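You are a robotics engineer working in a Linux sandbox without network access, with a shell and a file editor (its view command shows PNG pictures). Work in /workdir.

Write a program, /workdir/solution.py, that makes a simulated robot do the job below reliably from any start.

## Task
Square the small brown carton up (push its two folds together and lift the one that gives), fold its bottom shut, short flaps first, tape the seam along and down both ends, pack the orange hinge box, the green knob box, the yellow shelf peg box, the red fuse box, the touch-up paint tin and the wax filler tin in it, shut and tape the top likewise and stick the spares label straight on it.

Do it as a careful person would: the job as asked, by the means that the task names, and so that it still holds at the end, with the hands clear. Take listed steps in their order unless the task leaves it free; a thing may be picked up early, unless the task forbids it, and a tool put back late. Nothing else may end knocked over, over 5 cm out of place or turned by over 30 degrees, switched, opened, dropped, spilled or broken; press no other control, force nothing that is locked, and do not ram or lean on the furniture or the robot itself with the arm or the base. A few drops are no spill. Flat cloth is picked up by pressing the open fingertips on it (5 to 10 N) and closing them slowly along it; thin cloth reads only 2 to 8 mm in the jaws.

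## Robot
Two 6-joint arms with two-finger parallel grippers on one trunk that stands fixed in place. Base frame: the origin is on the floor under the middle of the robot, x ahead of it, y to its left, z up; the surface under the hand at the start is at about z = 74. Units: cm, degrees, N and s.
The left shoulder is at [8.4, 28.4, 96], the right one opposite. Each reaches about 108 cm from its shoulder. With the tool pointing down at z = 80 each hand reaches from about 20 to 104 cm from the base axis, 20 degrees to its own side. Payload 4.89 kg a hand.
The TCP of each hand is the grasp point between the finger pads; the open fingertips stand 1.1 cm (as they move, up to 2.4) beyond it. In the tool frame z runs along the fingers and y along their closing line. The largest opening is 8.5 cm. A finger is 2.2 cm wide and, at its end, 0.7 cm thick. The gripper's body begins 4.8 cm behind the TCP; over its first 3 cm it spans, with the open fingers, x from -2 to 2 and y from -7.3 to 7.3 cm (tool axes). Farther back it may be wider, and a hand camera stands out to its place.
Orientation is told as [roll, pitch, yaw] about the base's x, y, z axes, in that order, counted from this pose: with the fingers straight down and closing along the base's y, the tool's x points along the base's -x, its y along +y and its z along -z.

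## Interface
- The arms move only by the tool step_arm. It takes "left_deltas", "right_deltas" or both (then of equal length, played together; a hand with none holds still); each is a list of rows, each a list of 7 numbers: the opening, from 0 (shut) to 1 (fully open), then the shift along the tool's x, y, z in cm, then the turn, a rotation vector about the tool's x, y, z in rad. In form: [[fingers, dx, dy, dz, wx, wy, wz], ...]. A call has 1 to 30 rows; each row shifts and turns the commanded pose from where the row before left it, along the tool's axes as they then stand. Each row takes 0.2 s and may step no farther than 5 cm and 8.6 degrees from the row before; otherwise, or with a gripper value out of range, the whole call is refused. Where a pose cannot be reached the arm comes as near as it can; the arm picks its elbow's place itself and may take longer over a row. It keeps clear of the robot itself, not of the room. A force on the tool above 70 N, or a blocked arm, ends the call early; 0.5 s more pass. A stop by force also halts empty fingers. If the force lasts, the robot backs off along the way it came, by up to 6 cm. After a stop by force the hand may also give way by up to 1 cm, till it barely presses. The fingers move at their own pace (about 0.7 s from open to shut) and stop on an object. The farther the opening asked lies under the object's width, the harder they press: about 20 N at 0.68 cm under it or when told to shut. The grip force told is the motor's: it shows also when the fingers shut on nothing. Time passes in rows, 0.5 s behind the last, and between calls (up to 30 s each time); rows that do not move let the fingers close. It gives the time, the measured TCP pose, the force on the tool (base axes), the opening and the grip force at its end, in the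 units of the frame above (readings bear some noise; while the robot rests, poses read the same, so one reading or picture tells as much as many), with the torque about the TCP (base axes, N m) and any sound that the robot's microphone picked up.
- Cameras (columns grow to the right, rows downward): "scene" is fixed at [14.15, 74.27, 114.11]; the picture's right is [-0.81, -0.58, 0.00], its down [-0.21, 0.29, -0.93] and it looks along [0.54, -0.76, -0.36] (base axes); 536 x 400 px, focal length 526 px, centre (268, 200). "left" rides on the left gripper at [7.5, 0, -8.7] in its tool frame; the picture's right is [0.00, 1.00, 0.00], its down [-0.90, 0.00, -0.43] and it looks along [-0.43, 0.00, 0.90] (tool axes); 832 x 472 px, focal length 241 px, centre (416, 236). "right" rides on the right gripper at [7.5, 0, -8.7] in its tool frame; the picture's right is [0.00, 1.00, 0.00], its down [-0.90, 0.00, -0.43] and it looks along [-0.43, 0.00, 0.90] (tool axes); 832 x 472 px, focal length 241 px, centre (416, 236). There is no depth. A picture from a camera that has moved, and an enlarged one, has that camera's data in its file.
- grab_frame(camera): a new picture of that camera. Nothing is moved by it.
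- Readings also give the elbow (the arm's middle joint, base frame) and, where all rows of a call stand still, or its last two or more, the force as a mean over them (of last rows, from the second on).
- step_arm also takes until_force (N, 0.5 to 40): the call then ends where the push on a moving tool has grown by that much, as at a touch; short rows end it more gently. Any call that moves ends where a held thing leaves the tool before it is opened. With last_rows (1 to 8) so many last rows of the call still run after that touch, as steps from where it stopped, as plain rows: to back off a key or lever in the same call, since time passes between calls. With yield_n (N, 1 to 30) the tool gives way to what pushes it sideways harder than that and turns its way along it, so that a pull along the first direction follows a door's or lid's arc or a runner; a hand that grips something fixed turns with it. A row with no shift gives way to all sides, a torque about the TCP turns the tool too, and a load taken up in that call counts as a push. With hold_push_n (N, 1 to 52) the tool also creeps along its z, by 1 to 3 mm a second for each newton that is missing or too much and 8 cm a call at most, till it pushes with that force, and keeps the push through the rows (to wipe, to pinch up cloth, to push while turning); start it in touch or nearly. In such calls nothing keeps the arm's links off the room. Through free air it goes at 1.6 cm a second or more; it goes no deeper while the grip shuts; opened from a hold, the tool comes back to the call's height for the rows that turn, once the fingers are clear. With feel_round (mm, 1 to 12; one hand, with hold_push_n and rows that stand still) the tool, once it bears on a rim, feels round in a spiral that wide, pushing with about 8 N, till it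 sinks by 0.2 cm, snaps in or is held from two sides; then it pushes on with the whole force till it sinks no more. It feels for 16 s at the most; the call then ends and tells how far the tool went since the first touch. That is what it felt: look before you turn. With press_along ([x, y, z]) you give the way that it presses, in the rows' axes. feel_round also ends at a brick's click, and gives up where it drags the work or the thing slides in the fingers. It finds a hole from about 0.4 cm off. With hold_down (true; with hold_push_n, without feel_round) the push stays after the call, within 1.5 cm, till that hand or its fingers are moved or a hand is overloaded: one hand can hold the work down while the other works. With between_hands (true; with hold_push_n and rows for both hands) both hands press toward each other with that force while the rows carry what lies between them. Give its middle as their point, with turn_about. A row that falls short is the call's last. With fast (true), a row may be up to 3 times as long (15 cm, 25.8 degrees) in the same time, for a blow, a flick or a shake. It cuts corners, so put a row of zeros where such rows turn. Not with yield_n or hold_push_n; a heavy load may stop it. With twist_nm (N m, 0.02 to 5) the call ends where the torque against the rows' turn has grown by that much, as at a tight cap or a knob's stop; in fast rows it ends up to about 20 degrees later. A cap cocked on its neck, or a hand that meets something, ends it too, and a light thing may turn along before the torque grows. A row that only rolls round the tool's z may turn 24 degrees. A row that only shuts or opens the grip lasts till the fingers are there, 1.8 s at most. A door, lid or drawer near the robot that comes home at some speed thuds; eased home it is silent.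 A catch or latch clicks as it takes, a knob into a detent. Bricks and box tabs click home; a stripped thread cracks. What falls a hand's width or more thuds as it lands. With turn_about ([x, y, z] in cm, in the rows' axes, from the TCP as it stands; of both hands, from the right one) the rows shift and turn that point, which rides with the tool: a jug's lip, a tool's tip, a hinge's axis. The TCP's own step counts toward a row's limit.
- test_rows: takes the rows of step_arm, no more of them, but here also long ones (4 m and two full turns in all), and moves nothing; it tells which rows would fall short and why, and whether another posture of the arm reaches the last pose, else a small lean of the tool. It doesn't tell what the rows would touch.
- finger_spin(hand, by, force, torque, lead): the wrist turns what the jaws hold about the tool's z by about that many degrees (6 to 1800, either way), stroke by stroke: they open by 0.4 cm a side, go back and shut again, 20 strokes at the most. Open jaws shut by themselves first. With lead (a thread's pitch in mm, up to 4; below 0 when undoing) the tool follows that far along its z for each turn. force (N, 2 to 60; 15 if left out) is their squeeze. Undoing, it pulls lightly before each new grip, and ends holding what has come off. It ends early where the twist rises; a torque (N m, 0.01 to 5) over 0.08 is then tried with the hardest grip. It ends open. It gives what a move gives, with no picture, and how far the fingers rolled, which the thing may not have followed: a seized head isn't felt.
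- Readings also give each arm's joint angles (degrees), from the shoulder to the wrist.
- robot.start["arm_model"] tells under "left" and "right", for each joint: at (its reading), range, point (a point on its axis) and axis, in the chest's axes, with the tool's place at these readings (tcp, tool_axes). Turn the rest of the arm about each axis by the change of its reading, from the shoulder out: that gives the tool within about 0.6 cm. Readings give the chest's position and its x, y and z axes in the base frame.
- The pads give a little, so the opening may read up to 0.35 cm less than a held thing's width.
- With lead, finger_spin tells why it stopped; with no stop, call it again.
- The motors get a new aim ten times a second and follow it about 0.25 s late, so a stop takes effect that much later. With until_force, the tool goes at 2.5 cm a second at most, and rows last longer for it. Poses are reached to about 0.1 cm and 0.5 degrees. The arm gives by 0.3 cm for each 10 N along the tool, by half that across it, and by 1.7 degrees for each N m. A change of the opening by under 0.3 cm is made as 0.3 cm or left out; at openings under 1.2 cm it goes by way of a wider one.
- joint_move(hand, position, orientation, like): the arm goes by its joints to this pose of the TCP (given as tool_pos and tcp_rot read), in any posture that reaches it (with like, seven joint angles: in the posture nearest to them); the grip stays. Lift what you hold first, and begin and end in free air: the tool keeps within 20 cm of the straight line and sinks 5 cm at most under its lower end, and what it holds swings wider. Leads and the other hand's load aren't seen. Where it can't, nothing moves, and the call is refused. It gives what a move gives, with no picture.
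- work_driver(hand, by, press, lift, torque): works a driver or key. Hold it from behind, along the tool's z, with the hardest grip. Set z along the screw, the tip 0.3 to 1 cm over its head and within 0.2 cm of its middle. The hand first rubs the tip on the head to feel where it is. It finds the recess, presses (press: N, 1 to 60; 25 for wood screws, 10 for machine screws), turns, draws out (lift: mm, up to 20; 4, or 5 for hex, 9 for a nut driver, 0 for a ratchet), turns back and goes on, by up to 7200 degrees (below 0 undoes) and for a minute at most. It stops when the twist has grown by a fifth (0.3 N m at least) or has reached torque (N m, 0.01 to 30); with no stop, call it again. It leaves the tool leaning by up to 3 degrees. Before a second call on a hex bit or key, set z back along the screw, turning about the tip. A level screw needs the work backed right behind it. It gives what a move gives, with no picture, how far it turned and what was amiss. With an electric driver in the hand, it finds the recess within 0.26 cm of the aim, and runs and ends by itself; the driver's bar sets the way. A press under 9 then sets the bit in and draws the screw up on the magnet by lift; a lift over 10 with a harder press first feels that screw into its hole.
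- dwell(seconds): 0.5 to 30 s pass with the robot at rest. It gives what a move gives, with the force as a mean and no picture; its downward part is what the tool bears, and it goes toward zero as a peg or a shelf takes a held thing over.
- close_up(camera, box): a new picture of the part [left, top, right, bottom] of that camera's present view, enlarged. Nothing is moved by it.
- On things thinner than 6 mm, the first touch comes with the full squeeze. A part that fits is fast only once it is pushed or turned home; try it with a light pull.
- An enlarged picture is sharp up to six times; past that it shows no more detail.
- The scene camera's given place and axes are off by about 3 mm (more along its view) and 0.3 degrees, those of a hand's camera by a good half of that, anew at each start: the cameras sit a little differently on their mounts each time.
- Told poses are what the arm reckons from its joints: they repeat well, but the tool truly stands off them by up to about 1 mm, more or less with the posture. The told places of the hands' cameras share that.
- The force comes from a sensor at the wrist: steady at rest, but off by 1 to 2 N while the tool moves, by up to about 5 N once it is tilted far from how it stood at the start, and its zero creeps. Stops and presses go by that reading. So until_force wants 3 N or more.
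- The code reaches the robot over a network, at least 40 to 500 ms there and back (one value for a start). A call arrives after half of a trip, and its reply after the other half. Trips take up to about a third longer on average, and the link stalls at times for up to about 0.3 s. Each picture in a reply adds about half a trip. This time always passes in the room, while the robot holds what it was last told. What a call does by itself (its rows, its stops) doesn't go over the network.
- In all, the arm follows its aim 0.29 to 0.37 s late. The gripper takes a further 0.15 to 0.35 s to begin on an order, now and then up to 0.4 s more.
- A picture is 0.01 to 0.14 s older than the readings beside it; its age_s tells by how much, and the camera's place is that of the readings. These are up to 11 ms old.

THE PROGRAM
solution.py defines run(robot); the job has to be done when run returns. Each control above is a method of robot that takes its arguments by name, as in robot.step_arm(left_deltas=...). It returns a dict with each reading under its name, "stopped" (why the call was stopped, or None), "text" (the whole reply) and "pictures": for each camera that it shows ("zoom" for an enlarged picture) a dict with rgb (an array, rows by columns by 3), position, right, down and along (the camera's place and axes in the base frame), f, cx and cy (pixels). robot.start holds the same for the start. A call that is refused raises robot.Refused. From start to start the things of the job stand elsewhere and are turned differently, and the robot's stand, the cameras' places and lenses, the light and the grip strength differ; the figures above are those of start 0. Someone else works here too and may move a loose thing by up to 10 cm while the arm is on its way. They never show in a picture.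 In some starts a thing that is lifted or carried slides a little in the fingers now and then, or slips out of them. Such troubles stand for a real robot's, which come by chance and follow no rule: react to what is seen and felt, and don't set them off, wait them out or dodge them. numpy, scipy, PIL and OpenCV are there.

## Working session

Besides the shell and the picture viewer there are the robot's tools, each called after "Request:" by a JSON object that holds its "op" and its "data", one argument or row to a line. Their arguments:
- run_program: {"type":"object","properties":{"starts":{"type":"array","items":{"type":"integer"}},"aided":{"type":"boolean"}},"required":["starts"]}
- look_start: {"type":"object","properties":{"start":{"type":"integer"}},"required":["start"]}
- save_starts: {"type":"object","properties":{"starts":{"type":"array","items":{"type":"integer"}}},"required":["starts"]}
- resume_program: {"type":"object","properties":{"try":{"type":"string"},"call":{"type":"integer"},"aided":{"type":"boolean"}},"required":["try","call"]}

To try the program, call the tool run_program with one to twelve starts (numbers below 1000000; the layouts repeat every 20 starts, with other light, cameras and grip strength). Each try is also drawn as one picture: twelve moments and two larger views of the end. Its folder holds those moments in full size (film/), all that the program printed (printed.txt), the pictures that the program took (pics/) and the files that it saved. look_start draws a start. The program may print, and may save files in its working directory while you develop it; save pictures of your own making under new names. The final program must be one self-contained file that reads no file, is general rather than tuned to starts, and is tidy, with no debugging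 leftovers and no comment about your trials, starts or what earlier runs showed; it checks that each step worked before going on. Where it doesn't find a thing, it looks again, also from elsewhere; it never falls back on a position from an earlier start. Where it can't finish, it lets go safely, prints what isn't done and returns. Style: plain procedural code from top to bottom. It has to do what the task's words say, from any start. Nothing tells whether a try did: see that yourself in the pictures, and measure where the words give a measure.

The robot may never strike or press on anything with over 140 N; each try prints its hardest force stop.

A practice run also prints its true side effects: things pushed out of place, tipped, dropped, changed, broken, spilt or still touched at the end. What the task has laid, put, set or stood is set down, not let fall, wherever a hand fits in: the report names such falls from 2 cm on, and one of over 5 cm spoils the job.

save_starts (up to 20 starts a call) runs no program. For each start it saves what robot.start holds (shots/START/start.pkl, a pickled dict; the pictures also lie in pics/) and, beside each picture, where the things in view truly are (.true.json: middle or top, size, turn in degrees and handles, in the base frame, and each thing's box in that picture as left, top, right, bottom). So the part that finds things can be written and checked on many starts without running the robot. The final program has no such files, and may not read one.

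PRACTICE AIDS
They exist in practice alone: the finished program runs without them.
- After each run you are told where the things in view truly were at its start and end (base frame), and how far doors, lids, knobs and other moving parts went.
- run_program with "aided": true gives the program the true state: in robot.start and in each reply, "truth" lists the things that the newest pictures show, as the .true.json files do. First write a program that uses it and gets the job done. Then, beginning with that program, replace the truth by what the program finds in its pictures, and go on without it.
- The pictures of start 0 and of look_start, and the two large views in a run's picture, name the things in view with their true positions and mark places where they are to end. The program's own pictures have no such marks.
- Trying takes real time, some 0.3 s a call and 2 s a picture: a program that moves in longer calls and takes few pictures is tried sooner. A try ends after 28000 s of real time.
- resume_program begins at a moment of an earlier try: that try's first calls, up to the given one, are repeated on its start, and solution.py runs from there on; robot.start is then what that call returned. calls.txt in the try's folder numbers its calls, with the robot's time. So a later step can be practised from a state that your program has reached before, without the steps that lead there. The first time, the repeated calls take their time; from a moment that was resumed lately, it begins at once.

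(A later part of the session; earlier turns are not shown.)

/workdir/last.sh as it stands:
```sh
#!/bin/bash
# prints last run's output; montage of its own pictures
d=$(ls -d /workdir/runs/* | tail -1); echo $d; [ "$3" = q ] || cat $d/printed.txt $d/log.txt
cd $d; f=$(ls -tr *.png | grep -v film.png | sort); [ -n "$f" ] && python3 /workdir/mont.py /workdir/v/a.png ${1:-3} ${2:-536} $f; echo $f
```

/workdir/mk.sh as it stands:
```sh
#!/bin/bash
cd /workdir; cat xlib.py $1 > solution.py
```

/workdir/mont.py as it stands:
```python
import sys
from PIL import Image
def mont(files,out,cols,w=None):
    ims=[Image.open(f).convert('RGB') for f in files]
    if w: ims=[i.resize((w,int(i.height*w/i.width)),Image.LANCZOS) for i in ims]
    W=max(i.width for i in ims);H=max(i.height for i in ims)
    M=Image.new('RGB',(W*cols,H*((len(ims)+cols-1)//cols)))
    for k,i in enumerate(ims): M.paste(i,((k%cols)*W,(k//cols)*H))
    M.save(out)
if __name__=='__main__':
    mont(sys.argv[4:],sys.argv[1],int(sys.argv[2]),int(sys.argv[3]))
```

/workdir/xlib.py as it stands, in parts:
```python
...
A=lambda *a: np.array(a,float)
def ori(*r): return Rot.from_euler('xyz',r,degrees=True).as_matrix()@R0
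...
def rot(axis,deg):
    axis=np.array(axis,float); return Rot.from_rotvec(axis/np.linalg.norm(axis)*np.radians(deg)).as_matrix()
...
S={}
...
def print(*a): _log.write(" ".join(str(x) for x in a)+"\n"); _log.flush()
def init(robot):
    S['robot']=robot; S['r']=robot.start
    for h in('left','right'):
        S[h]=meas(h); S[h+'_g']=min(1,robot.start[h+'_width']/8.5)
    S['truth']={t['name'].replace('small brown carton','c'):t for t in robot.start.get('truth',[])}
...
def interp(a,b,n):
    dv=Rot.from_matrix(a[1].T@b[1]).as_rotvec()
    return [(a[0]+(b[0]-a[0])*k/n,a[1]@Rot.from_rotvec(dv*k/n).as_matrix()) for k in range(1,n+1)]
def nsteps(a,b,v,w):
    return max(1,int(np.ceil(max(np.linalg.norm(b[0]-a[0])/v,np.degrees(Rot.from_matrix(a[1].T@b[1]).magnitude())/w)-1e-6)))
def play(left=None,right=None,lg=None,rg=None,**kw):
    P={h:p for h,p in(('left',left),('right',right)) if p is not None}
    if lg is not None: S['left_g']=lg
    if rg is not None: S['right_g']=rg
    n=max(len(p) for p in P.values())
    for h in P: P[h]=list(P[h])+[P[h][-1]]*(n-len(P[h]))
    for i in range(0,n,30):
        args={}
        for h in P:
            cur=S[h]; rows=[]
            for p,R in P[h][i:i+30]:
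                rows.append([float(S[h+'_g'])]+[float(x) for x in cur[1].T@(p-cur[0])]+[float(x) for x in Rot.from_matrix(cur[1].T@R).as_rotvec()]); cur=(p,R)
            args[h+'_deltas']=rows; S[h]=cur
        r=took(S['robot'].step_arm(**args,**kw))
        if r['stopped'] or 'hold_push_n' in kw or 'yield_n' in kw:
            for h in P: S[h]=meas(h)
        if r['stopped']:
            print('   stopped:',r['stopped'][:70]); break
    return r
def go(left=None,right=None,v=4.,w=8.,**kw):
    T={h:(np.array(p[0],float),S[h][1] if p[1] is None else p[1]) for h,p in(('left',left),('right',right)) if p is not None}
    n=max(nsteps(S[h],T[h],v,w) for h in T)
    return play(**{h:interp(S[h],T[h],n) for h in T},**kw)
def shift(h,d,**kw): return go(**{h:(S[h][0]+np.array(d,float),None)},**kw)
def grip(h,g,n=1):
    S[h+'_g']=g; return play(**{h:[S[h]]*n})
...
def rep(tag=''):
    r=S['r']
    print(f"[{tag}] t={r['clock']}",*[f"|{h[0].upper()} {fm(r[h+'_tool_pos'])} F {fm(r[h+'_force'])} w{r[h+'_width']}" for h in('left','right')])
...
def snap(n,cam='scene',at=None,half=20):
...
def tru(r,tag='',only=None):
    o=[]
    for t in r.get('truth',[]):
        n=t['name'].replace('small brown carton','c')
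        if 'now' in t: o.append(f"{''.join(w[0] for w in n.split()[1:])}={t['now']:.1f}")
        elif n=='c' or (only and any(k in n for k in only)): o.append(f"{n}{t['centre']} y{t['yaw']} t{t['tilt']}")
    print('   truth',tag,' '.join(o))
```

Request:
{"op": "run_program", "data": {
  "starts": [3],
  "aided": true
}}

```text
start 3: the program ran to its end; ended at 126 s after 85 calls; force stops 0; side effects: none; picture: runs/012_start3/film.png
truly, at the start (base frame, cm): small brown carton middle [71.9, 0.1, 74.2], turned -90.0 degrees; orange hinge box middle [73.1, 18.4, 75.8], turned 17.0 degrees; small brown carton inside top [67.5, 0.1, 81.6], turned -90.0 degrees; green knob box middle [68.4, 28.8, 75.8], turned -98.0 degrees; yellow shelf peg box middle [85.2, 32.7, 75.3], turned -114.0 degrees; red fuse box middle [63.9, 18.2, 75.4], turned -167.0 degrees; touch-up paint tin middle [84.5, 16.4, 76.0], turned -20.0 degrees; wax filler tin middle [97.4, 32.5, 75.2], turned 23.0 degrees; spares label middle [89.5, -52.2, 81.5], turned -51.0 degrees; blue tape gun middle [76.5, -35.8, 76.9], turned -1.0 degrees; small brown carton right bottom flap middle [63.7, -17.7, 74.4], turned to -0.0 degrees (shut 90.0, open 0.0); small brown carton back wall middle [72.0, -14.4, 75.1], turned to 178.0 degrees (shut 90.0, open 0.0); small brown carton back bottom flap middle [63.3, -14.5, 75.1], turned to 0.0 degrees (shut 90.0, open 0.0); small brown carton back top flap middle [80.8, -14.4, 75.1], turned to 0.0 degrees (shut 90.0, open 0.0); label dispenser middle [90.6, -51.3, 77.7], turned -51.0 degrees; small brown carton front bottom flap middle [63.2, 0.0, 74.2], turned to 0.0 degrees (shut 90.0, open 0.0)
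truly, at the end (base frame, cm): small brown carton middle [72.0, 2.5, 74.2], turned -90.0 degrees; orange hinge box middle [73.2, 19.6, 75.8], turned 6.0 degrees; small brown carton inside top [67.6, 2.5, 81.6], turned -90.0 degrees; green knob box middle [68.4, 28.8, 75.8], turned -98.0 degrees; yellow shelf peg box middle [85.2, 32.7, 75.3], turned -114.0 degrees; red fuse box middle [63.9, 18.2, 75.4], turned -167.0 degrees; touch-up paint tin middle [84.5, 16.4, 76.0], turned -20.0 degrees; wax filler tin middle [97.4, 32.5, 75.2], turned 23.0 degrees; spares label middle [89.5, -52.2, 81.5], turned -51.0 degrees; small brown carton left wall middle [72.0, 5.8, 74.8], turned to 2.0 degrees (shut 90.0, open 0.0); small brown carton right wall middle [72.0, -15.2, 74.4], turned to 2.0 degrees (shut 90.0, open 0.0); blue tape gun middle [76.5, -35.8, 76.9], turned -1.0 degrees; small brown carton left bottom flap middle [63.7, 5.8, 74.8], turned to 0.0 degrees (shut 90.0, open 0.0); small brown carton left top flap middle [80.4, 5.8, 74.8], turned to 0.0 degrees (shut 90.0, open 0.0); small brown carton right bottom flap middle [63.7, -15.2, 74.4], turned to -0.0 degrees (shut 90.0, open 0.0); small brown carton right top flap middle [80.4, -15.2, 74.4], turned to -0.0 degrees (shut 90.0, open 0.0)
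truly, parts that move: small brown carton right bottom flap turns from 90 (shut) to 0 (open) degrees: -0 at the start, -0 to -0 on the way, -0 at the end; small brown carton back wall turns from 90 (shut) to 0 (open) degrees: 178 at the start, 174.1 to 178 on the way, 178 at the end; small brown carton back bottom flap turns from 90 (shut) to 0 (open) degrees: 0 at the start, 0 to 0 on the way, 0 at the end; small brown carton back top flap turns from 90 (shut) to 0 (open) degrees: 0 at the start, 0 to 0 on the way, 0 at the end; small brown carton front bottom flap turns from 90 (shut) to 0 (open) degrees: 0 at the start, 0 to 0 on the way, 0 at the end; small brown carton left wall turns from 90 (shut) to 0 (open) degrees: 2 at the start, 2 to 5.9 on the way, 2 at the end; small brown carton left bottom flap turns from 90 (shut) to 0 (open) degrees: 0 at the start, 0 to 0 on the way, 0 at the end; small brown carton left top flap turns from 90 (shut) to 0 (open) degrees: 0 at the start, 0 to 0 on the way, 0 at the end
```

```bash
cd /workdir; ./last.sh 4 400 | grep -v stopped | sed 's/ lbf.*//; s/ rbf.*//; s/ ltf.*//; s/ w4...//g'
```

```text
/workdir/runs/012_start3
cfg 6 6 0.08 0.5
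[push] t=10.9 |L 72.0,12.0,76.4 F -0.1,23.2,0.7 |R 71.9,-25.9,76.8 F 0.1,-22.7,-0.1
[lift] t=12.7 |L 72.0,12.0,76.4 F 0.3,23.2,1.0 |R 71.9,-25.9,77.3 F 0.1,-22.7,-0.1
   truth  c[72.1, 0.3, 74.2] y-90.0 t0 lw=4.0 bw=176.0
[lift] t=15.0 |L 72.0,12.0,76.4 F 0.0,22.4,1.0 |R 71.9,-25.9,77.7 F 0.0,-20.9,0.6
   truth  c[72.1, 0.2, 74.2] y-90.0 t0 lw=5.8 bw=174.2
   truth  c[72.0, 0.2, 74.2] y-90.0 t0 lw=2.0
cfg 6 6 0.08 0.9
[push] t=28.4 |L 72.0,12.2,76.4 F -1.2,22.7,2.9 |R 72.0,-25.8,77.3 F -0.3,-23.9,1.5
[lift] t=30.2 |L 72.0,12.2,76.4 F -0.8,22.9,2.9 |R 72.0,-25.7,77.7 F -0.1,-23.2,0.3
   truth  c[72.1, 0.4, 74.2] y-90.0 t0 lw=3.5
[lift] t=32.3 |L 72.0,12.2,76.4 F -0.4,22.5,2.9 |R 72.0,-25.7,78.2 F -0.2,-21.5,0.3
   truth  c[72.1, 0.4, 74.2] y-90.0 t0 lw=5.4
   truth  c[72.0, 0.3, 74.2] y-90.0 t0 lw=2.0
cfg 0 6 0.08 0.7
[push] t=45.8 |L 72.0,12.1,76.3 F -0.6,23.0,2.3 |R 72.0,-25.7,77.0 F 0.0,-22.0,1.4
[lift] t=47.6 |L 72.0,12.1,76.3 F -0.5,22.8,2.2 |R 71.9,-25.6,77.4 F 0.3,-22.1,0.0
   truth  c[72.1, 0.5, 74.2] y-90.0 t0 lw=3.6
[lift] t=49.6 |L 72.0,12.1,76.3 F -0.4,22.3,2.3 |R 71.9,-25.6,77.8 F -0.7,-21.3,0.8
   truth  c[72.1, 0.5, 74.2] y-90.0 t0 lw=5.5
   truth  c[72.0, 0.5, 74.2] y-90.0 t0 lw=2.0
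cfg 10 10 0.08 0.55
[push] t=63.4 |L 72.0,12.9,76.5 F -0.6,22.7,0.8 |R 71.9,-25.3,77.0 F 0.2,-23.1,0.0
[lift] t=65.2 |L 72.0,12.9,76.5 F -0.3,23.4,1.0 |R 71.9,-25.3,77.4 F -0.3,-23.6,0.5
   truth  c[72.1, 1.0, 74.2] y-90.0 t0 lw=3.8
[lift] t=67.3 |L 72.0,12.9,76.5 F -0.5,23.6,1.1 |R 71.9,-25.2,77.8 F 0.3,-23.7,1.1
   truth  c[72.1, 1.0, 74.2] y-90.0 t0 lw=5.6
   truth  c[72.1, 0.9, 74.2] y-90.0 t0 lw=2.0
cfg 6 0 0.08 0.9
[push] t=80.9 |L 71.9,13.2,76.4 F -1.3,23.9,2.9 |R 72.0,-24.5,77.1 F 0.1,-23.3,-0.3
[lift] t=82.7 |L 72.0,13.2,76.4 F -1.3,23.5,2.9 |R 71.9,-24.5,77.5 F 0.4,-21.6,0.1
   truth  c[72.1, 1.5, 74.2] y-90.0 t0 lw=3.7 bw=176.3
[lift] t=84.8 |L 72.0,13.2,76.4 F -1.0,23.6,2.8 |R 71.9,-24.5,78.1 F 0.2,-23.0,0.6
   truth  c[72.1, 1.5, 74.2] y-90.0 t0 lw=5.9 bw=174.1
   truth  c[72.0, 1.4, 74.2] y-90.0 t0 lw=2.0
cfg 3 3 0.08 0.8
[push] t=98.7 |L 71.9,13.6,76.3 F 0.3,23.4,1.2 |R 72.0,-24.1,77.2 F 0.6,-23.2,1.7
[lift] t=100.5 |L 71.9,13.7,76.3 F -0.2,23.3,0.9 |R 72.0,-24.1,77.6 F -0.1,-23.6,0.5
   truth  c[72.0, 2.0, 74.2] y-90.0 t0 lw=3.7
[lift] t=102.5 |L 71.9,13.6,76.3 F 0.2,22.5,1.2 |R 72.0,-24.1,78.1 F 0.4,-20.5,0.3
   truth  c[72.0, 2.0, 74.2] y-90.0 t0 lw=5.7
   truth  c[72.0, 1.9, 74.2] y-90.0 t0 lw=2.0
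cfg 6 6 0.08 0.7
[push] t=116.5 |L 72.0,14.4,76.3 F -0.4,22.1,1.3 |R 72.0,-23.6,77.0 F 0.2,-22.0,0.5
[lift] t=118.3 |L 72.0,14.4,76.3 F -0.6,22.5,1.2 |R 72.0,-23.6,77.5 F -0.3,-22.4,0.7
   truth  c[72.1, 2.6, 74.2] y-90.0 t0 lw=3.8
[lift] t=120.3 |L 72.0,14.4,76.3 F -0.5,22.3,1.1 |R 71.9,-23.5,77.9 F -0.1,-21.6,0.4
   truth  c[72.1, 2.6, 74.2] y-90.0 t0 lw=5.7
   truth  c[72.0, 2.5, 74.2] y-90.0 t0 lw=2.0
```

```bash
cd /workdir
cat > e1.py <<'E'
def square(C,final):
    yl=C[1]+10.5
    def Lp(la,y=yl):
        R=rot(X,-la)@ori(0,0,-90); return A(C[0],y,74.1+2.2*np.sin(np.radians(la)))-R@A(-1.1,0,2.2),R
    def Rp(a,pre=0,ra=5):
        R=rot(X,ra)@ori(0,0,90); t=np.radians(a)
        return A(C[0],yl-21-14.5*np.cos(t)+pre-.35*np.sin(t),74.35+14.5*np.sin(t)-.8*np.sin(t))-R@A(-1.1,0,2.2),R
    up=lambda P,h:(P[0]+A(0,0,h),P[1])
    go(left=up(Lp(5,yl+.5),12),right=up(Rp(2,-.8),12),lg=.5,rg=.5)
    go(left=Lp(5,yl+.5),right=Rp(2,-.8),v=2)
    go(left=Lp(5,yl-.9),right=Rp(2,.9),v=.3); rep('pushed')
    As=list(np.arange(2.5,8,.5))+list(np.arange(8,20,1.5))
    pre=lambda a:np.interp(a,[6,20],[.9,.15])
    play(left=[Lp(5,yl-pre(a)) for a in As],right=[Rp(a,pre(a)) for a in As]); rep('20')
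    As=np.arange(20,final+.1,2.5)
    la=lambda a:np.interp(a,[20,90,130],[5,25,45])
    play(left=[Lp(la(a),yl+np.interp(a,[20,90],[-.15,.35])) for a in As],right=[Rp(a,np.interp(a,[20,50],[.15,0])) for a in As]); rep('sq')
    return Lp,Rp,la,yl
def run(robot):
    init(robot)
    C=A(71.95,0.1,74)
    Lp,Rp,la,yl=square(C,60)
    a=60
    for k,b in enumerate([90,110,130]):
        As=np.arange(a,b+.1,2.5)
        play(left=[Lp(la(a),yl+np.interp(a,[20,90,130],[-.15,.35,1.5])) for a in As],right=[Rp(a,0,np.interp(a,[90,130],[5,-5])) for a in As]); rep(f'to {b}')
        tru(snap(f'a{k}',at=C+A(0,0,8)))
        for c in (b-15,b-30,b-45):
            play(right=[Rp(x) for x in np.linspace(c+15,c,6)]); rep(f'back {c}')
            tru(snap(f'b{k}' if c==b-45 else None,at=C+A(0,0,8)))
        a=b-45
    robot.dwell(seconds=20)
    tru(snap(None,at=C+A(0,0,8)))
E
./mk.sh e1.py
```

```text
(no output)
```

Request:
{"op": "run_program", "data": {
  "starts": [3],
  "aided": true
}}

```text
start 3: the program crashed; ended at 27 s after 15 calls; force stops 0; side effects: spares carton back is still touched; spares carton left is still touched; picture: runs/013_start3/film.png
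truly, at the start (base frame, cm): small brown carton middle [71.9, 0.1, 74.2], turned -90.0 degrees; orange hinge box middle [73.1, 18.4, 75.8], turned 17.0 degrees; small brown carton inside top [67.5, 0.1, 81.6], turned -90.0 degrees; green knob box middle [68.4, 28.8, 75.8], turned -98.0 degrees; yellow shelf peg box middle [85.2, 32.7, 75.3], turned -114.0 degrees; red fuse box middle [63.9, 18.2, 75.4], turned -167.0 degrees; touch-up paint tin middle [84.5, 16.4, 76.0], turned -20.0 degrees; wax filler tin middle [97.4, 32.5, 75.2], turned 23.0 degrees; spares label middle [89.5, -52.2, 81.5], turned -51.0 degrees; blue tape gun middle [76.5, -35.8, 76.9], turned -1.0 degrees; small brown carton right bottom flap middle [63.7, -17.7, 74.4], turned to -0.0 degrees (shut 90.0, open 0.0); small brown carton back wall middle [72.0, -14.4, 75.1], turned to 178.0 degrees (shut 90.0, open 0.0); small brown carton back bottom flap middle [63.3, -14.5, 75.1], turned to 0.0 degrees (shut 90.0, open 0.0); small brown carton back top flap middle [80.8, -14.4, 75.1], turned to 0.0 degrees (shut 90.0, open 0.0); label dispenser middle [90.6, -51.3, 77.7], turned -51.0 degrees; small brown carton front bottom flap middle [63.2, 0.0, 74.2], turned to 0.0 degrees (shut 90.0, open 0.0)
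truly, at the end (base frame, cm): small brown carton middle [72.0, 0.4, 74.6], turned -90.0 degrees; orange hinge box middle [73.1, 18.4, 75.8], turned 17.0 degrees; small brown carton inside top [67.5, 0.1, 82.0], turned -90.0 degrees; green knob box middle [68.4, 28.8, 75.8], turned -98.0 degrees; yellow shelf peg box middle [85.2, 32.7, 75.3], turned -114.0 degrees; red fuse box middle [63.9, 18.2, 75.4], turned -167.0 degrees; touch-up paint tin middle [84.5, 16.4, 76.0], turned -20.0 degrees; wax filler tin middle [97.4, 32.5, 75.2], turned 23.0 degrees; spares label middle [89.5, -52.2, 81.5], turned -51.0 degrees; small brown carton left wall middle [72.0, 5.6, 80.1], turned to 43.9 degrees (shut 90.0, open 0.0); small brown carton right wall middle [72.0, -15.6, 79.1], turned to 43.9 degrees (shut 90.0, open 0.0); small brown carton left bottom flap middle [63.6, 5.6, 80.1], turned to 0.0 degrees (shut 90.0, open 0.0); small brown carton left top flap middle [80.3, 5.7, 80.1], turned to 0.0 degrees (shut 90.0, open 0.0); small brown carton back wall middle [72.0, -10.4, 84.6], turned to 136.1 degrees (shut 90.0, open 0.0); small brown carton right bottom flap middle [63.7, -15.6, 79.1], turned to -0.0 degrees (shut 90.0, open 0.0); small brown carton right top flap middle [80.4, -15.6, 79.1], turned to -0.0 degrees (shut 90.0, open 0.0)
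truly, parts that move: small brown carton right bottom flap turns from 90 (shut) to 0 (open) degrees: -0 at the start, -0 to -0 on the way, -0 at the end; small brown carton back wall turns from 90 (shut) to 0 (open) degrees: 178 at the start, 89.7 to 178 on the way, 136.1 at the end; small brown carton back bottom flap turns from 90 (shut) to 0 (open) degrees: 0 at the start, 0 to 0 on the way, 0 at the end; small brown carton back top flap turns from 90 (shut) to 0 (open) degrees: 0 at the start, 0 to 0 on the way, 0 at the end; small brown carton front bottom flap turns from 90 (shut) to 0 (open) degrees: 0 at the start, 0 to 0 on the way, 0 at the end; small brown carton left wall turns from 90 (shut) to 0 (open) degrees: 2 at the start, 2 to 90.3 on the way, 43.9 at the end; small brown carton left top flap turns from 90 (shut) to 0 (open) degrees: 0 at the start, 0 to 0 on the way, 0 at the end; small brown carton left bottom flap turns from 90 (shut) to 0 (open) degrees: 0 at the start, 0 to 0 on the way, 0 at the end
Traceback (most recent call last):
  File "solution.py", line 114, in run
    play(left=[Lp(la(a),yl+np.interp(a,[20,90,130],[-.15,.35,1.5])) for a in As],right=[Rp(a,0,np.interp(a,[90,130],[5,-5])) for a in As]); rep(f'to {b}')
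    ~~~~^^^^^^^^^^^^^^^^^^^^^^^^^^^^^^^^^^^^^^^^^^^^^^^^^^^^^^^^^^^^^^^^^^^^^^^^^^^^^^^^^^^^^^^^^^^^^^^^^^^^^^^^^^^^^^^^^^^^^^^^^^^^^^^^^^
  File "solution.py", line 47, in play
    r=took(S['robot'].step_arm(**args,**kw))
           ~~~~~~~~~~~~~~~~~~~^^^^^^^^^^^^^
Refused: row 1 steps farther than a row can; nothing moved
```

```bash
cd /workdir; ./last.sh 3 440 | sed 's/ w4...//g'
```

```text
/workdir/runs/013_start3
Traceback (most recent call last):
  File "solution.py", line 114, in run
    play(left=[Lp(la(a),yl+np.interp(a,[20,90,130],[-.15,.35,1.5])) for a in As],right=[Rp(a,0,np.interp(a,[90,130],[5,-5])) for a in As]); rep(f'to {b}')
    ~~~~^^^^^^^^^^^^^^^^^^^^^^^^^^^^^^^^^^^^^^^^^^^^^^^^^^^^^^^^^^^^^^^^^^^^^^^^^^^^^^^^^^^^^^^^^^^^^^^^^^^^^^^^^^^^^^^^^^^^^^^^^^^^^^^^^^
  File "solution.py", line 47, in play
    r=took(S['robot'].step_arm(**args,**kw))
           ~~~~~~~~~~~~~~~~~~~^^^^^^^^^^^^^
Refused: row 1 steps farther than a row can; nothing moved
[pushed] t=7.2 |L 72.0,11.8,76.5 F 0.3,22.7,0.5 |R 72.0,-26.1,77.0 F -0.2,-22.7,0.0
[20] t=11.8 |L 71.9,11.9,76.5 F 0.8,8.0,0.2 |R 72.0,-25.6,80.9 F -0.7,-8.2,0.2
[sq] t=15.9 |L 71.9,12.6,76.6 F 0.5,5.5,-1.4 |R 72.0,-19.4,88.6 F -0.3,-5.8,5.2
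[to 90] t=19.4 |L 71.9,12.9,76.7 F 0.8,1.1,-1.7 |R 72.0,-12.0,90.9 F -1.8,-3.0,14.6
   truth  c[72.0, 0.3, 74.7] y-90.0 t3 lw=90.3 rw=90.3 lbf=0.0 ltf=0.0 bw=89.7 rbf=-0.0 rtf=-0.0
[back 75] t=22.0 |L 71.9,12.9,76.7 F 0.2,1.2,-1.6 |R 72.0,-15.8,90.2 F 0.3,-3.9,10.0
   truth  c[72.0, 0.3, 74.6] y-90.0 t2 lw=74.5 rw=74.5 lbf=0.0 ltf=0.0 bw=105.5 rbf=-0.0 rtf=-0.0
[back 60] t=24.2 |L 71.9,12.9,76.7 F 0.2,1.7,-0.8 |R 72.0,-19.3,88.5 F -1.3,-3.4,4.2
   truth  c[72.0, 0.4, 74.6] y-90.0 t2 lw=59.0 rw=59.0 lbf=0.0 ltf=0.0 bw=121.0 rbf=-0.0 rtf=-0.0
[back 45] t=26.5 |L 71.9,12.9,76.7 F -0.1,0.4,-0.8 |R 72.0,-22.1,86.2 F -0.2,-0.1,0.2
   truth  c[72.0, 0.4, 74.6] y-90.0 t2 lw=43.9 rw=43.9 lbf=0.0 ltf=0.0 bw=136.1 rbf=-0.0 rtf=-0.0
a0.png b0.png
```

View /workdir/v/a.png

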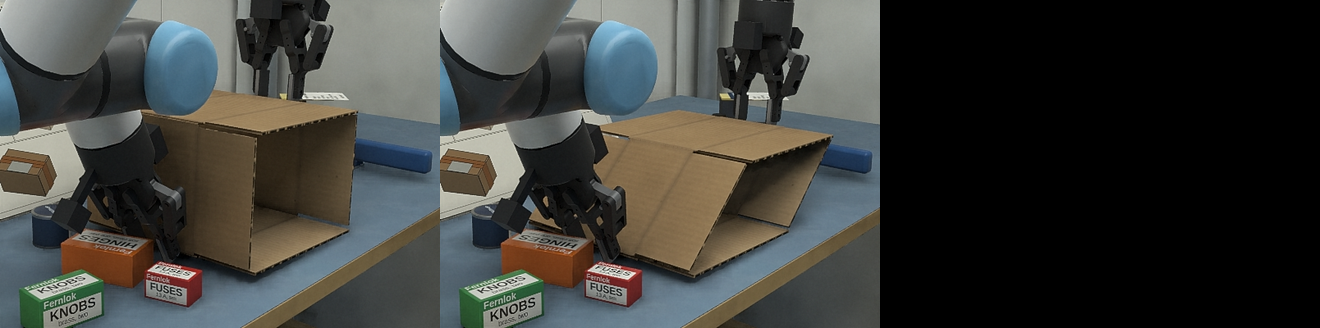

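```bash
cd /workdir; python3 - <<'E'
s=open('xlib.py').read()
s=s.replace("""    for i in range(0,n,30):
""","""    Q={h:[] for h in P}; prev={h:S[h] for h in P}
    for i in range(n):
        m=max(nsteps(prev[h],P[h][i],4.8,8.4) for h in P)
        for h in P: Q[h]+=interp(prev[h],P[h][i],m); prev[h]=P[h][i]
    P=Q; n=len(P[h])
    for i in range(0,n,30):
""")
open('xlib.py','w').write(s)
s=open('e1.py').read()
s=s.replace("yl-21-14.5*np.cos(t)+pre-.35*np.sin(t),74.35+14.5*np.sin(t)-.8*np.sin(t))","yl-21-14.5*np.cos(t)+pre,74.35+14.5*np.sin(t))")
s=s.replace("for c in (b-15,b-30,b-45):","for c in (b-15,b-30,b-45,b-60):").replace("c==b-45","c==b-60").replace("a=b-45","a=b-60")
s=s.replace("np.interp(a,[90,130],[5,-5])","5")
open('e1.py','w').write(s)
E
./mk.sh e1.py
```

```text
(no output)
```

Request:
{"op": "run_program", "data": {
  "starts": [3],
  "aided": true
}}

```text
start 3: the program ran to its end; ended at 86 s after 40 calls; force stops 0; side effects: spares hinges is still touched; picture: runs/014_start3/film.png
truly, at the start (base frame, cm): small brown carton middle [71.9, 0.1, 74.2], turned -90.0 degrees; orange hinge box middle [73.1, 18.4, 75.8], turned 17.0 degrees; small brown carton inside top [67.5, 0.1, 81.6], turned -90.0 degrees; green knob box middle [68.4, 28.8, 75.8], turned -98.0 degrees; yellow shelf peg box middle [85.2, 32.7, 75.3], turned -114.0 degrees; red fuse box middle [63.9, 18.2, 75.4], turned -167.0 degrees; touch-up paint tin middle [84.5, 16.4, 76.0], turned -20.0 degrees; wax filler tin middle [97.4, 32.5, 75.2], turned 23.0 degrees; spares label middle [89.5, -52.2, 81.5], turned -51.0 degrees; blue tape gun middle [76.5, -35.8, 76.9], turned -1.0 degrees; small brown carton right bottom flap middle [63.7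, -17.7, 74.4], turned to -0.0 degrees (shut 90.0, open 0.0); small brown carton back wall middle [72.0, -14.4, 75.1], turned to 178.0 degrees (shut 90.0, open 0.0); small brown carton back bottom flap middle [63.3, -14.5, 75.1], turned to 0.0 degrees (shut 90.0, open 0.0); small brown carton back top flap middle [80.8, -14.4, 75.1], turned to 0.0 degrees (shut 90.0, open 0.0); label dispenser middle [90.6, -51.3, 77.7], turned -51.0 degrees; small brown carton front bottom flap middle [63.2, 0.0, 74.2], turned to 0.0 degrees (shut 90.0, open 0.0)
truly, at the end (base frame, cm): small brown carton middle [71.9, 0.6, 74.2], turned -90.0 degrees; orange hinge box middle [73.3, 19.5, 75.8], turned 8.0 degrees; small brown carton inside top [67.4, 0.6, 81.6], turned -90.0 degrees; green knob box middle [68.4, 28.8, 75.8], turned -98.0 degrees; yellow shelf peg box middle [85.2, 32.7, 75.3], turned -114.0 degrees; red fuse box middle [63.9, 18.2, 75.4], turned -167.0 degrees; touch-up paint tin middle [84.5, 16.4, 76.0], turned -20.0 degrees; wax filler tin middle [97.4, 32.5, 75.2], turned 23.0 degrees; spares label middle [89.5, -52.2, 81.5], turned -51.0 degrees; small brown carton back wall middle [71.9, -10.3, 84.2], turned to 138.5 degrees (shut 90.0, open 0.0); small brown carton left wall middle [71.9, 5.8, 79.3], turned to 41.5 degrees (shut 90.0, open 0.0); small brown carton right wall middle [71.9, -15.5, 79.0], turned to 41.5 degrees (shut 90.0, open 0.0); small brown carton back top flap middle [80.6, -10.3, 84.2], turned to 0.0 degrees (shut 90.0, open 0.0); small brown carton left bottom flap middle [63.5, 5.8, 79.3], turned to 0.0 degrees (shut 90.0, open 0.0); small brown carton left top flap middle [80.3, 5.8, 79.3], turned to 0.0 degrees (shut 90.0, open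 0.0); small brown carton back bottom flap middle [63.1, -10.3, 84.2], turned to 0.0 degrees (shut 90.0, open 0.0)
truly, parts that move: small brown carton right bottom flap turns from 90 (shut) to 0 (open) degrees: -0 at the start, -0 to -0 on the way, -0 at the end; small brown carton back wall turns from 90 (shut) to 0 (open) degrees: 178 at the start, 71.4 to 178 on the way, 138.5 at the end; small brown carton back bottom flap turns from 90 (shut) to 0 (open) degrees: 0 at the start, 0 to 0 on the way, 0 at the end; small brown carton back top flap turns from 90 (shut) to 0 (open) degrees: 0 at the start, 0 to 0 on the way, 0 at the end; small brown carton front bottom flap turns from 90 (shut) to 0 (open) degrees: 0 at the start, 0 to 0 on the way, 0 at the end; small brown carton left wall turns from 90 (shut) to 0 (open) degrees: 2 at the start, 2 to 108.6 on the way, 41.5 at the end; small brown carton left top flap turns from 90 (shut) to 0 (open) degrees: 0 at the start, 0 to 0 on the way, 0 at the end; small brown carton left bottom flap turns from 90 (shut) to 0 (open) degrees: 0 at the start, 0 to 0 on the way, 0 at the end
```

```bash
cd /workdir; ./last.sh 3 440 | sed 's/ w4...//g; s/ lbf.*//'
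```

```text
/workdir/runs/014_start3
[pushed] t=7.2 |L 72.0,11.8,76.5 F -0.1,23.2,1.0 |R 72.0,-26.1,77.0 F 0.0,-22.6,-0.7
[20] t=11.8 |L 72.0,11.9,76.5 F 0.1,9.3,0.6 |R 72.0,-25.5,81.1 F -0.7,-9.2,0.5
[sq] t=16.0 |L 71.9,12.5,76.6 F 0.3,2.6,-1.7 |R 72.0,-19.0,89.1 F -0.5,-2.8,0.6
[to 90] t=19.4 |L 71.9,12.9,76.7 F 0.5,1.8,-2.2 |R 72.0,-11.7,91.1 F -0.6,-1.9,0.5
   truth  c[71.9, 0.3, 74.7] y-90.0 t3 lw=91.6 rw=91.6 ltf=0.0
[back 75] t=22.0 |L 71.9,12.9,76.7 F 0.1,0.8,-1.6 |R 72.0,-15.4,90.5 F -0.6,-0.9,0.0
   truth  c[72.0, 0.3, 74.7] y-90.0 t2 lw=76.2 rw=76.2 ltf=0.0
[back 60] t=24.3 |L 71.9,12.9,76.7 F 0.2,1.0,-1.2 |R 72.0,-19.0,89.1 F -0.3,-0.8,0.9
   truth  c[71.9, 0.4, 74.6] y-90.0 t2 lw=60.7 rw=60.7 ltf=0.0
[back 45] t=26.5 |L 71.9,12.9,76.7 F 0.2,0.4,-0.9 |R 72.0,-21.9,86.8 F 0.0,-0.4,0.3
   truth  c[71.9, 0.4, 74.5] y-90.0 t2 lw=42.6 rw=42.6 bw=137.4 ltf=0.0
[back 30] t=28.8 |L 71.9,12.9,76.7 F 0.1,0.5,-0.6 |R 72.0,-24.2,83.8 F 0.0,-0.2,0.1
   truth  c[71.9, 0.4, 74.5] y-90.0 t2 lw=36.7 rw=36.7 ltf=0.0
[to 110] t=37.8 |L 71.9,14.1,76.8 F -0.3,11.6,-0.4 |R 72.0,-7.0,90.4 F 0.2,-11.8,4.1
   truth  c[72.0, 0.4, 74.4] y-90.0 t1 lw=108.6 rw=108.6
[back 95] t=40.2 |L 71.9,13.7,76.8 F -0.4,0.7,-0.7 |R 72.0,-10.4,91.0 F -0.1,-0.1,-0.1
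   truth  c[71.9, 0.6, 74.2] y-90.0 t0 lw=93.0 rw=93.0
[back 80] t=42.5 |L 71.9,13.8,76.8 F -0.5,1.0,-0.3 |R 72.0,-14.2,90.8 F 0.0,0.1,-0.1
   truth  c[71.9, 1.0, 74.2] y-90.0 t0 lw=76.2 rw=76.2
[back 65] t=44.7 |L 71.9,13.7,76.8 F -0.4,0.7,-0.5 |R 72.0,-17.8,89.7 F -0.4,-0.1,0.1
   truth  c[71.9, 1.0, 74.2] y-90.0 t0 lw=52.1 rw=52.1 bw=127.9
[back 50] t=47.0 |L 71.9,13.8,76.8 F -0.4,0.5,-0.3 |R 72.0,-21.0,87.7 F -0.1,0.3,-0.1
   truth  c[71.9, 1.0, 74.2] y-90.0 t0 lw=52.1 rw=52.1
[to 130] t=56.0 |L 71.9,14.6,77.1 F -1.0,-2.8,6.4 |R 72.0,-2.3,87.7 F 0.0,-0.3,0.3
   truth  c[71.9, 0.6, 74.2] y-90.0 t0 bw=138.5 lw=41.5 btf=0.0
[back 115] t=58.3 |L 71.9,14.6,77.1 F -0.9,-2.1,5.7 |R 71.9,-5.5,89.7 F -0.2,0.3,-0.3
   truth  c[71.9, 0.6, 74.2] y-90.0 t0 bw=138.5 lw=41.5 btf=0.0 bbf=0.0
[back 100] t=60.6 |L 71.9,14.6,77.1 F -1.3,-1.4,6.3 |R 72.0,-9.1,90.8 F 0.0,-0.3,0.1
   truth  c[71.9, 0.6, 74.2] y-90.0 t0 bw=138.5 lw=41.5 btf=0.0 bbf=0.0
[back 85] t=62.9 |L 71.9,14.6,77.1 F -1.4,-1.3,5.9 |R 72.0,-12.9,91.0 F -0.6,-0.1,-0.2
   truth  c[71.9, 0.6, 74.2] y-90.0 t0 bw=138.5 lw=41.5 btf=0.0 bbf=0.0 rw=41.5
[back 70] t=65.1 |L 71.9,14.6,77.1 F -1.2,-0.6,6.2 |R 72.0,-16.6,90.1 F -0.2,0.2,0.6
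   truth  c[71.9, 0.6, 74.2] y-90.0 t0 bw=138.5 lw=41.5 rw=41.5 btf=0.0
   truth  c[71.9, 0.6, 74.2] y-90.0 t0 bw=138.5 lw=41.5 rw=41.5 btf=0.0
a0.png a1.png a2.png b0.png b1.png b2.png
```

View /workdir/v/a.png

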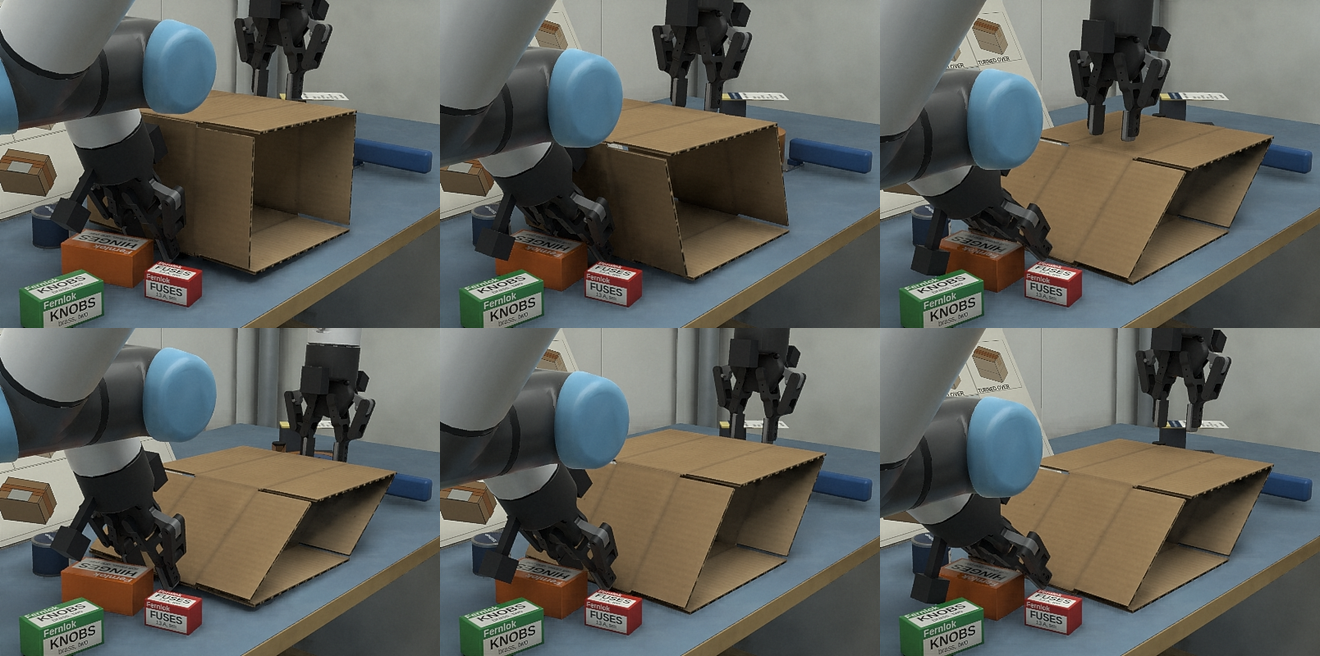

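```bash
cd /workdir
cat > kin.py <<'E'
import numpy as np,pickle
from scipy.spatial.transform import Rotation as Rot
np.set_printoptions(precision=1,suppress=True,linewidth=200)
D=pickle.load(open('/workdir/shots/0/start.pkl','rb')); M=D['arm_model']; CH=np.array([0,0,96.])
J=[0,1,3,4,5,6]
R0=np.diag([-1.,1,-1])
def ori(*r): return Rot.from_euler('xyz',r,degrees=True).as_matrix()@R0
def rot(axis,deg):
    axis=np.array(axis,float); return Rot.from_rotvec(axis/np.linalg.norm(axis)*np.radians(deg)).as_matrix()
X,Y,Z=np.eye(3); A=lambda *a: np.array(a,float)
def unit(v): return np.array(v,float)/np.linalg.norm(v)
def axes(z,y):
    z=unit(z); y=unit(np.array(y,float)-z*(z@np.array(y,float))); return np.column_stack([np.cross(y,z),y,z])
def rod(a,t):
    K=np.array([[0,-a[2],a[1]],[a[2],0,-a[0]],[-a[1],a[0],0]]); return np.eye(3)+np.sin(t)*K+(1-np.cos(t))*K@K
def fk(h,q):
    m=M[h]; R=np.eye(3); t=CH.copy(); P=[];Ax=[]
    for k,j in enumerate(J):
        a=unit(m['axis'][j]); p=np.array(m['point'][j]); P.append(R@p+t); Ax.append(R@a)
        r=rod(a,np.radians(q[k]-m['at'][j])); t=R@(p-r@p)+t; R=R@r
    return R@np.array(m['tcp'])+t,R@np.array(m['tool_axes']).T,np.array(P),np.array(Ax)
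def home(h): return np.array([M[h]['at'][j] for j in J])
LIM=np.array([M['left']['range'][j] for j in J])
def ik(h,p,R,q=None,it=60):
    q=home(h) if q is None else np.array(q,float)
    for i in range(it):
        a,Ra,P,Ax=fk(h,q); e=np.r_[p-a,20*Rot.from_matrix(R@Ra.T).as_rotvec()]
        if np.linalg.norm(e)<.01: break
        Jm=np.vstack([np.cross(Ax,a-P).T,20*Ax.T]); d=Jm.T@np.linalg.solve(Jm@Jm.T+.5*np.eye(6),e)
        d*=min(1,.3/np.abs(d).max()); q=q+np.degrees(d)
    return q,np.linalg.norm(e)
def track(h,poses,q=None):
    q=home(h) if q is None else q; out=[]
    for p,R in poses:
        a,Ra=fk(h,q)[:2]; dv=Rot.from_matrix(Ra.T@R).as_rotvec(); n=int(max(np.linalg.norm(dv)/.15,np.linalg.norm(p-a)/5))+1
        for k in range(1,n+1): q,e=ik(h,a+(p-a)*k/n,Ra@Rot.from_rotvec(dv*k/n).as_matrix(),q,20)
        out.append((q,e))
    return out
def show(h,poses,q=None):
    for (p,R),(q,e) in zip(poses,track(h,poses,q)):
        P=fk(h,q)[2]
        print(p,'q',q,'ERR' if e>.1 else '','LIM' if ((q<LIM[:,0])|(q>LIM[:,1])).any() else '','elb',P[2],'w1',P[3],'w2',P[4])
    return q
E
cat > rect.py <<'E'
import numpy as np,json,cv2
from PIL import Image
def load(f):
    p=json.load(open(f+'.json')); p={k:np.array(v) for k,v in p.items()}; p['rgb']=np.array(Image.open(f+'.png').convert('RGB')); return p
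def plane(p,o,u,v,ur,vr,s):
    U,V=np.meshgrid(np.arange(ur[0],ur[1],1/s),np.arange(vr[1],vr[0],-1/s))
    d=np.array(o)+U[...,None]*np.array(u)+V[...,None]*np.array(v)-p['position']; z=d@p['along']
    return cv2.remap(p['rgb'],(p['cx']+p['f']*(d@p['right'])/z-.5).astype('f4'),(p['cy']+p['f']*(d@p['down'])/z-.5).astype('f4'),cv2.INTER_CUBIC)
def grid(im,ur,vr,s,st=1):
    im=im.copy()
    for a in range(int(np.ceil(ur[0])),int(ur[1])+1,st):
        x=int((a-ur[0])*s); im[::3,x:x+1]=(255,255,0); cv2.putText(im,str(a),(x+2,12),0,.4,(255,255,0))
    for a in range(int(np.ceil(vr[0])),int(vr[1])+1,st):
        y=int((vr[1]-a)*s); im[y:y+1,::3]=(255,255,0); cv2.putText(im,str(a),(2,y-2),0,.4,(255,255,0))
    return im
E
ls runs/003_start0/pics | tr '\n' ' '; python3 - <<'E'
import sys; sys.path.insert(0,'/workdir')
from rect import *
a=np.radians(2); u=np.array([np.cos(a),np.sin(a),0]); v=np.array([-np.sin(a),np.cos(a),0])
p=load('/workdir/runs/002_start0/pics/010_right'); print(p['position'])
im=grid(plane(p,[57.1,-37.2,79.4],u,v,(-8,27),(-5,11),36),(-8,27),(-5,11),36)
Image.fromarray(im).save('/workdir/v/a.png')
E
```

```text
000_left.json 000_left.png 000_right.json 000_right.png 000_scene.json 000_scene.png 002_right.json 002_right.png 003_zoom.json 003_zoom.png 004_zoom.json 004_zoom.png 005_zoom.json 005_zoom.png 006_zoom.json 006_zoom.png 009_right.json 009_right.png 010_zoom.json 010_zoom.png 011_right.json 011_right.png 012_zoom.json 012_zoom.png 014_right.json 014_right.png 015_zoom.json 015_zoom.png 016_right.json 016_right.png 018_zoom.json 018_zoom.png 022_right.json 022_right.png 023_zoom.json 023_zoom.png 024_right.json 024_right.png 025_zoom.json 025_zoom.png 028_right.json 028_right.png 029_zoom.json 029_zoom.png [ 58.48 -35.03 100.71]
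```

View /workdir/v/a.png

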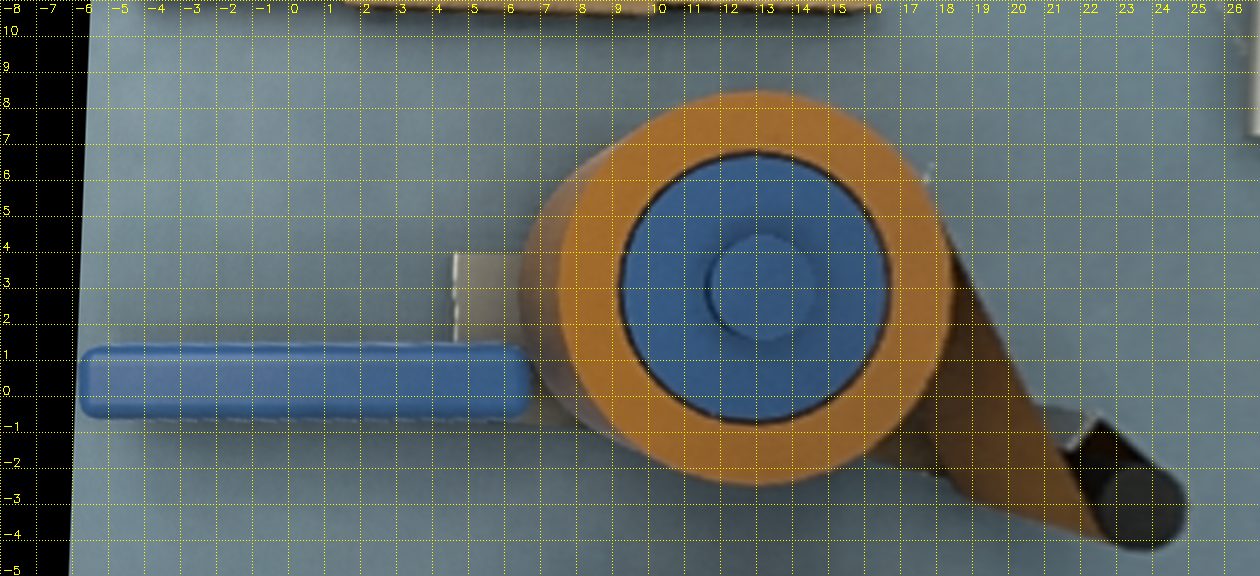

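```bash
cd /workdir
cat > e2.py <<'E'
ROLLER=A(23.7,-3.1,0)
def run(robot):
    init(robot)
    g=S['truth']['blue tape gun']; G=rot(Z,g['yaw']); H=np.array(g['handles'][0])
    GU=3.5
    p=H+G@A(GU,.4,.3); R=G@R0
    go(right=(p+A(0,0,12),R),rg=.55)
    go(right=(p,R),v=2)
    r=grip('right',0); print(r['right_width'],r['right_gripper_force'])
    r=grip('right',.06); print(r['right_width'],r['right_gripper_force'])
    snap('a0','right')
    shift('right',[0,0,20],v=2); rep('lifted'); print(S['r']['right_moment'])
    tru(snap('a1','right'),only=['gun'])
    def pose(c,b):
        Gw=rot(Y,90+b)@rot(X,90)
        return c+Gw@(A(GU,.4,.3)-ROLLER),Gw@R0
    go(right=pose(A(80,-36,90),0)); rep('turned'); print(S['r']['right_moment'])
    tru(snap('a2',at=A(70,-36,88)),only=['gun'])
    go(right=pose(A(80,-36,78),0))
    shift('right',[0,0,-4],v=.3,until_force=4); rep('touch')
    shift('right',[0,0,-.3],v=.3); rep('press')
    for i in range(4):
        shift('right',[-3,0,0],v=.5); rep('roll')
    snap('a3',at=A(72,-36,78),half=9)
    c=A(68,-36,75.2)
    shift('right',[0,0,3],v=.5); rep('up')
    snap('a4',at=A(72,-36,78),half=9)
    for b in (15,30,45,60):
        play(right=[pose(c+A(0,0,3),x) for x in np.linspace(b-15,b,6)[1:]]); rep(f'b{b}'); 
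        if 'sound' in S['r']['text']: print(S['r']['text'][-200:])
    snap('a5',at=A(72,-36,78),half=9)
    shift('right',[0,0,6],v=.5); rep('up')
    r=snap('a6',at=A(72,-36,78),half=9); print(r['truth'])
E
./mk.sh e2.py; python3 - <<'E'
from kin import *
ROLLER=A(23.7,-3.1,0)
def pose(c,b):
    Gw=rot(Y,90+b)@rot(X,90)
    return c+Gw@(A(3.5,.4,.3)-ROLLER),Gw@R0
print(rot(Y,90)@rot(X,90))
show('right',[(A(60,-37,97),R0)]+[pose(A(80,-36,90),0),pose(A(80,-36,75),0),pose(A(68,-36,78),0),pose(A(68,-36,78),60),pose(A(68,-36,78),-60)])
E
```

```text
[[ 0.  1.  0.]
 [ 0.  0. -1.]
 [-1.  0.  0.]]
[ 60. -37.  97.] q [ -9.    9.6 105.6 115.2  90.   -9. ]   elb [ 13.1 -42.4 137.9] w1 [ 48.1 -48.  121.2] w2 [ 50.1 -35.4 121.2]
[ 83.5 -36.3 110.2] q [-23.1  75.1  -4.8 -19.2  22.9   0.4] ERR LIM elb [ 44.  -57.5 106.9] w1 [ 78.  -72.  120.2] w2 [ 83.  -60.3 120.2]
[ 83.5 -36.3  95.2] q [-23.1  97.3 -29.1 -21.8  23.1   0. ]  LIM elb [ 45.  -57.9  90.6] w1 [ 78.5 -72.2 105.2] w2 [ 83.5 -60.5 105.2]
[ 71.5 -36.3  98.2] q [-27.1 112.  -67.8 -45.8  27.1  -0. ]  LIM elb [ 41.4 -59.3  80.1] w1 [ 65.7 -71.8 108.2] w2 [ 71.5 -60.5 108.2]
[ 87.2 -36.3  85.1] q [-22.1  88.    5.3   4.1  21.9  60.7] ERR  elb [ 45.6 -57.3  97.5] w1 [ 81.9 -72.1  95.2] w2 [ 86.6 -60.3  95.2]
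[ 52.3 -36.3  91.1] q [-37.4  33.2 107.7  50.9  37.4 -60. ]   elb [ 24.9 -55.6 131.6] w1 [ 44.5 -70.6 101.1] w2 [ 52.2 -60.5 101.1]
```

```bash
cd /workdir; sed -i 's/A(80,-36,/A(68,-32,/g; s/c=A(68,-36,75.2)/c=A(56,-32,75.2)/; s/at=A(72,-36,78)/at=A(61,-32,78)/g; s/at=A(70,-36,88)/at=A(68,-32,98)/' e2.py; ./mk.sh e2.py
```

```text
(no output)
```

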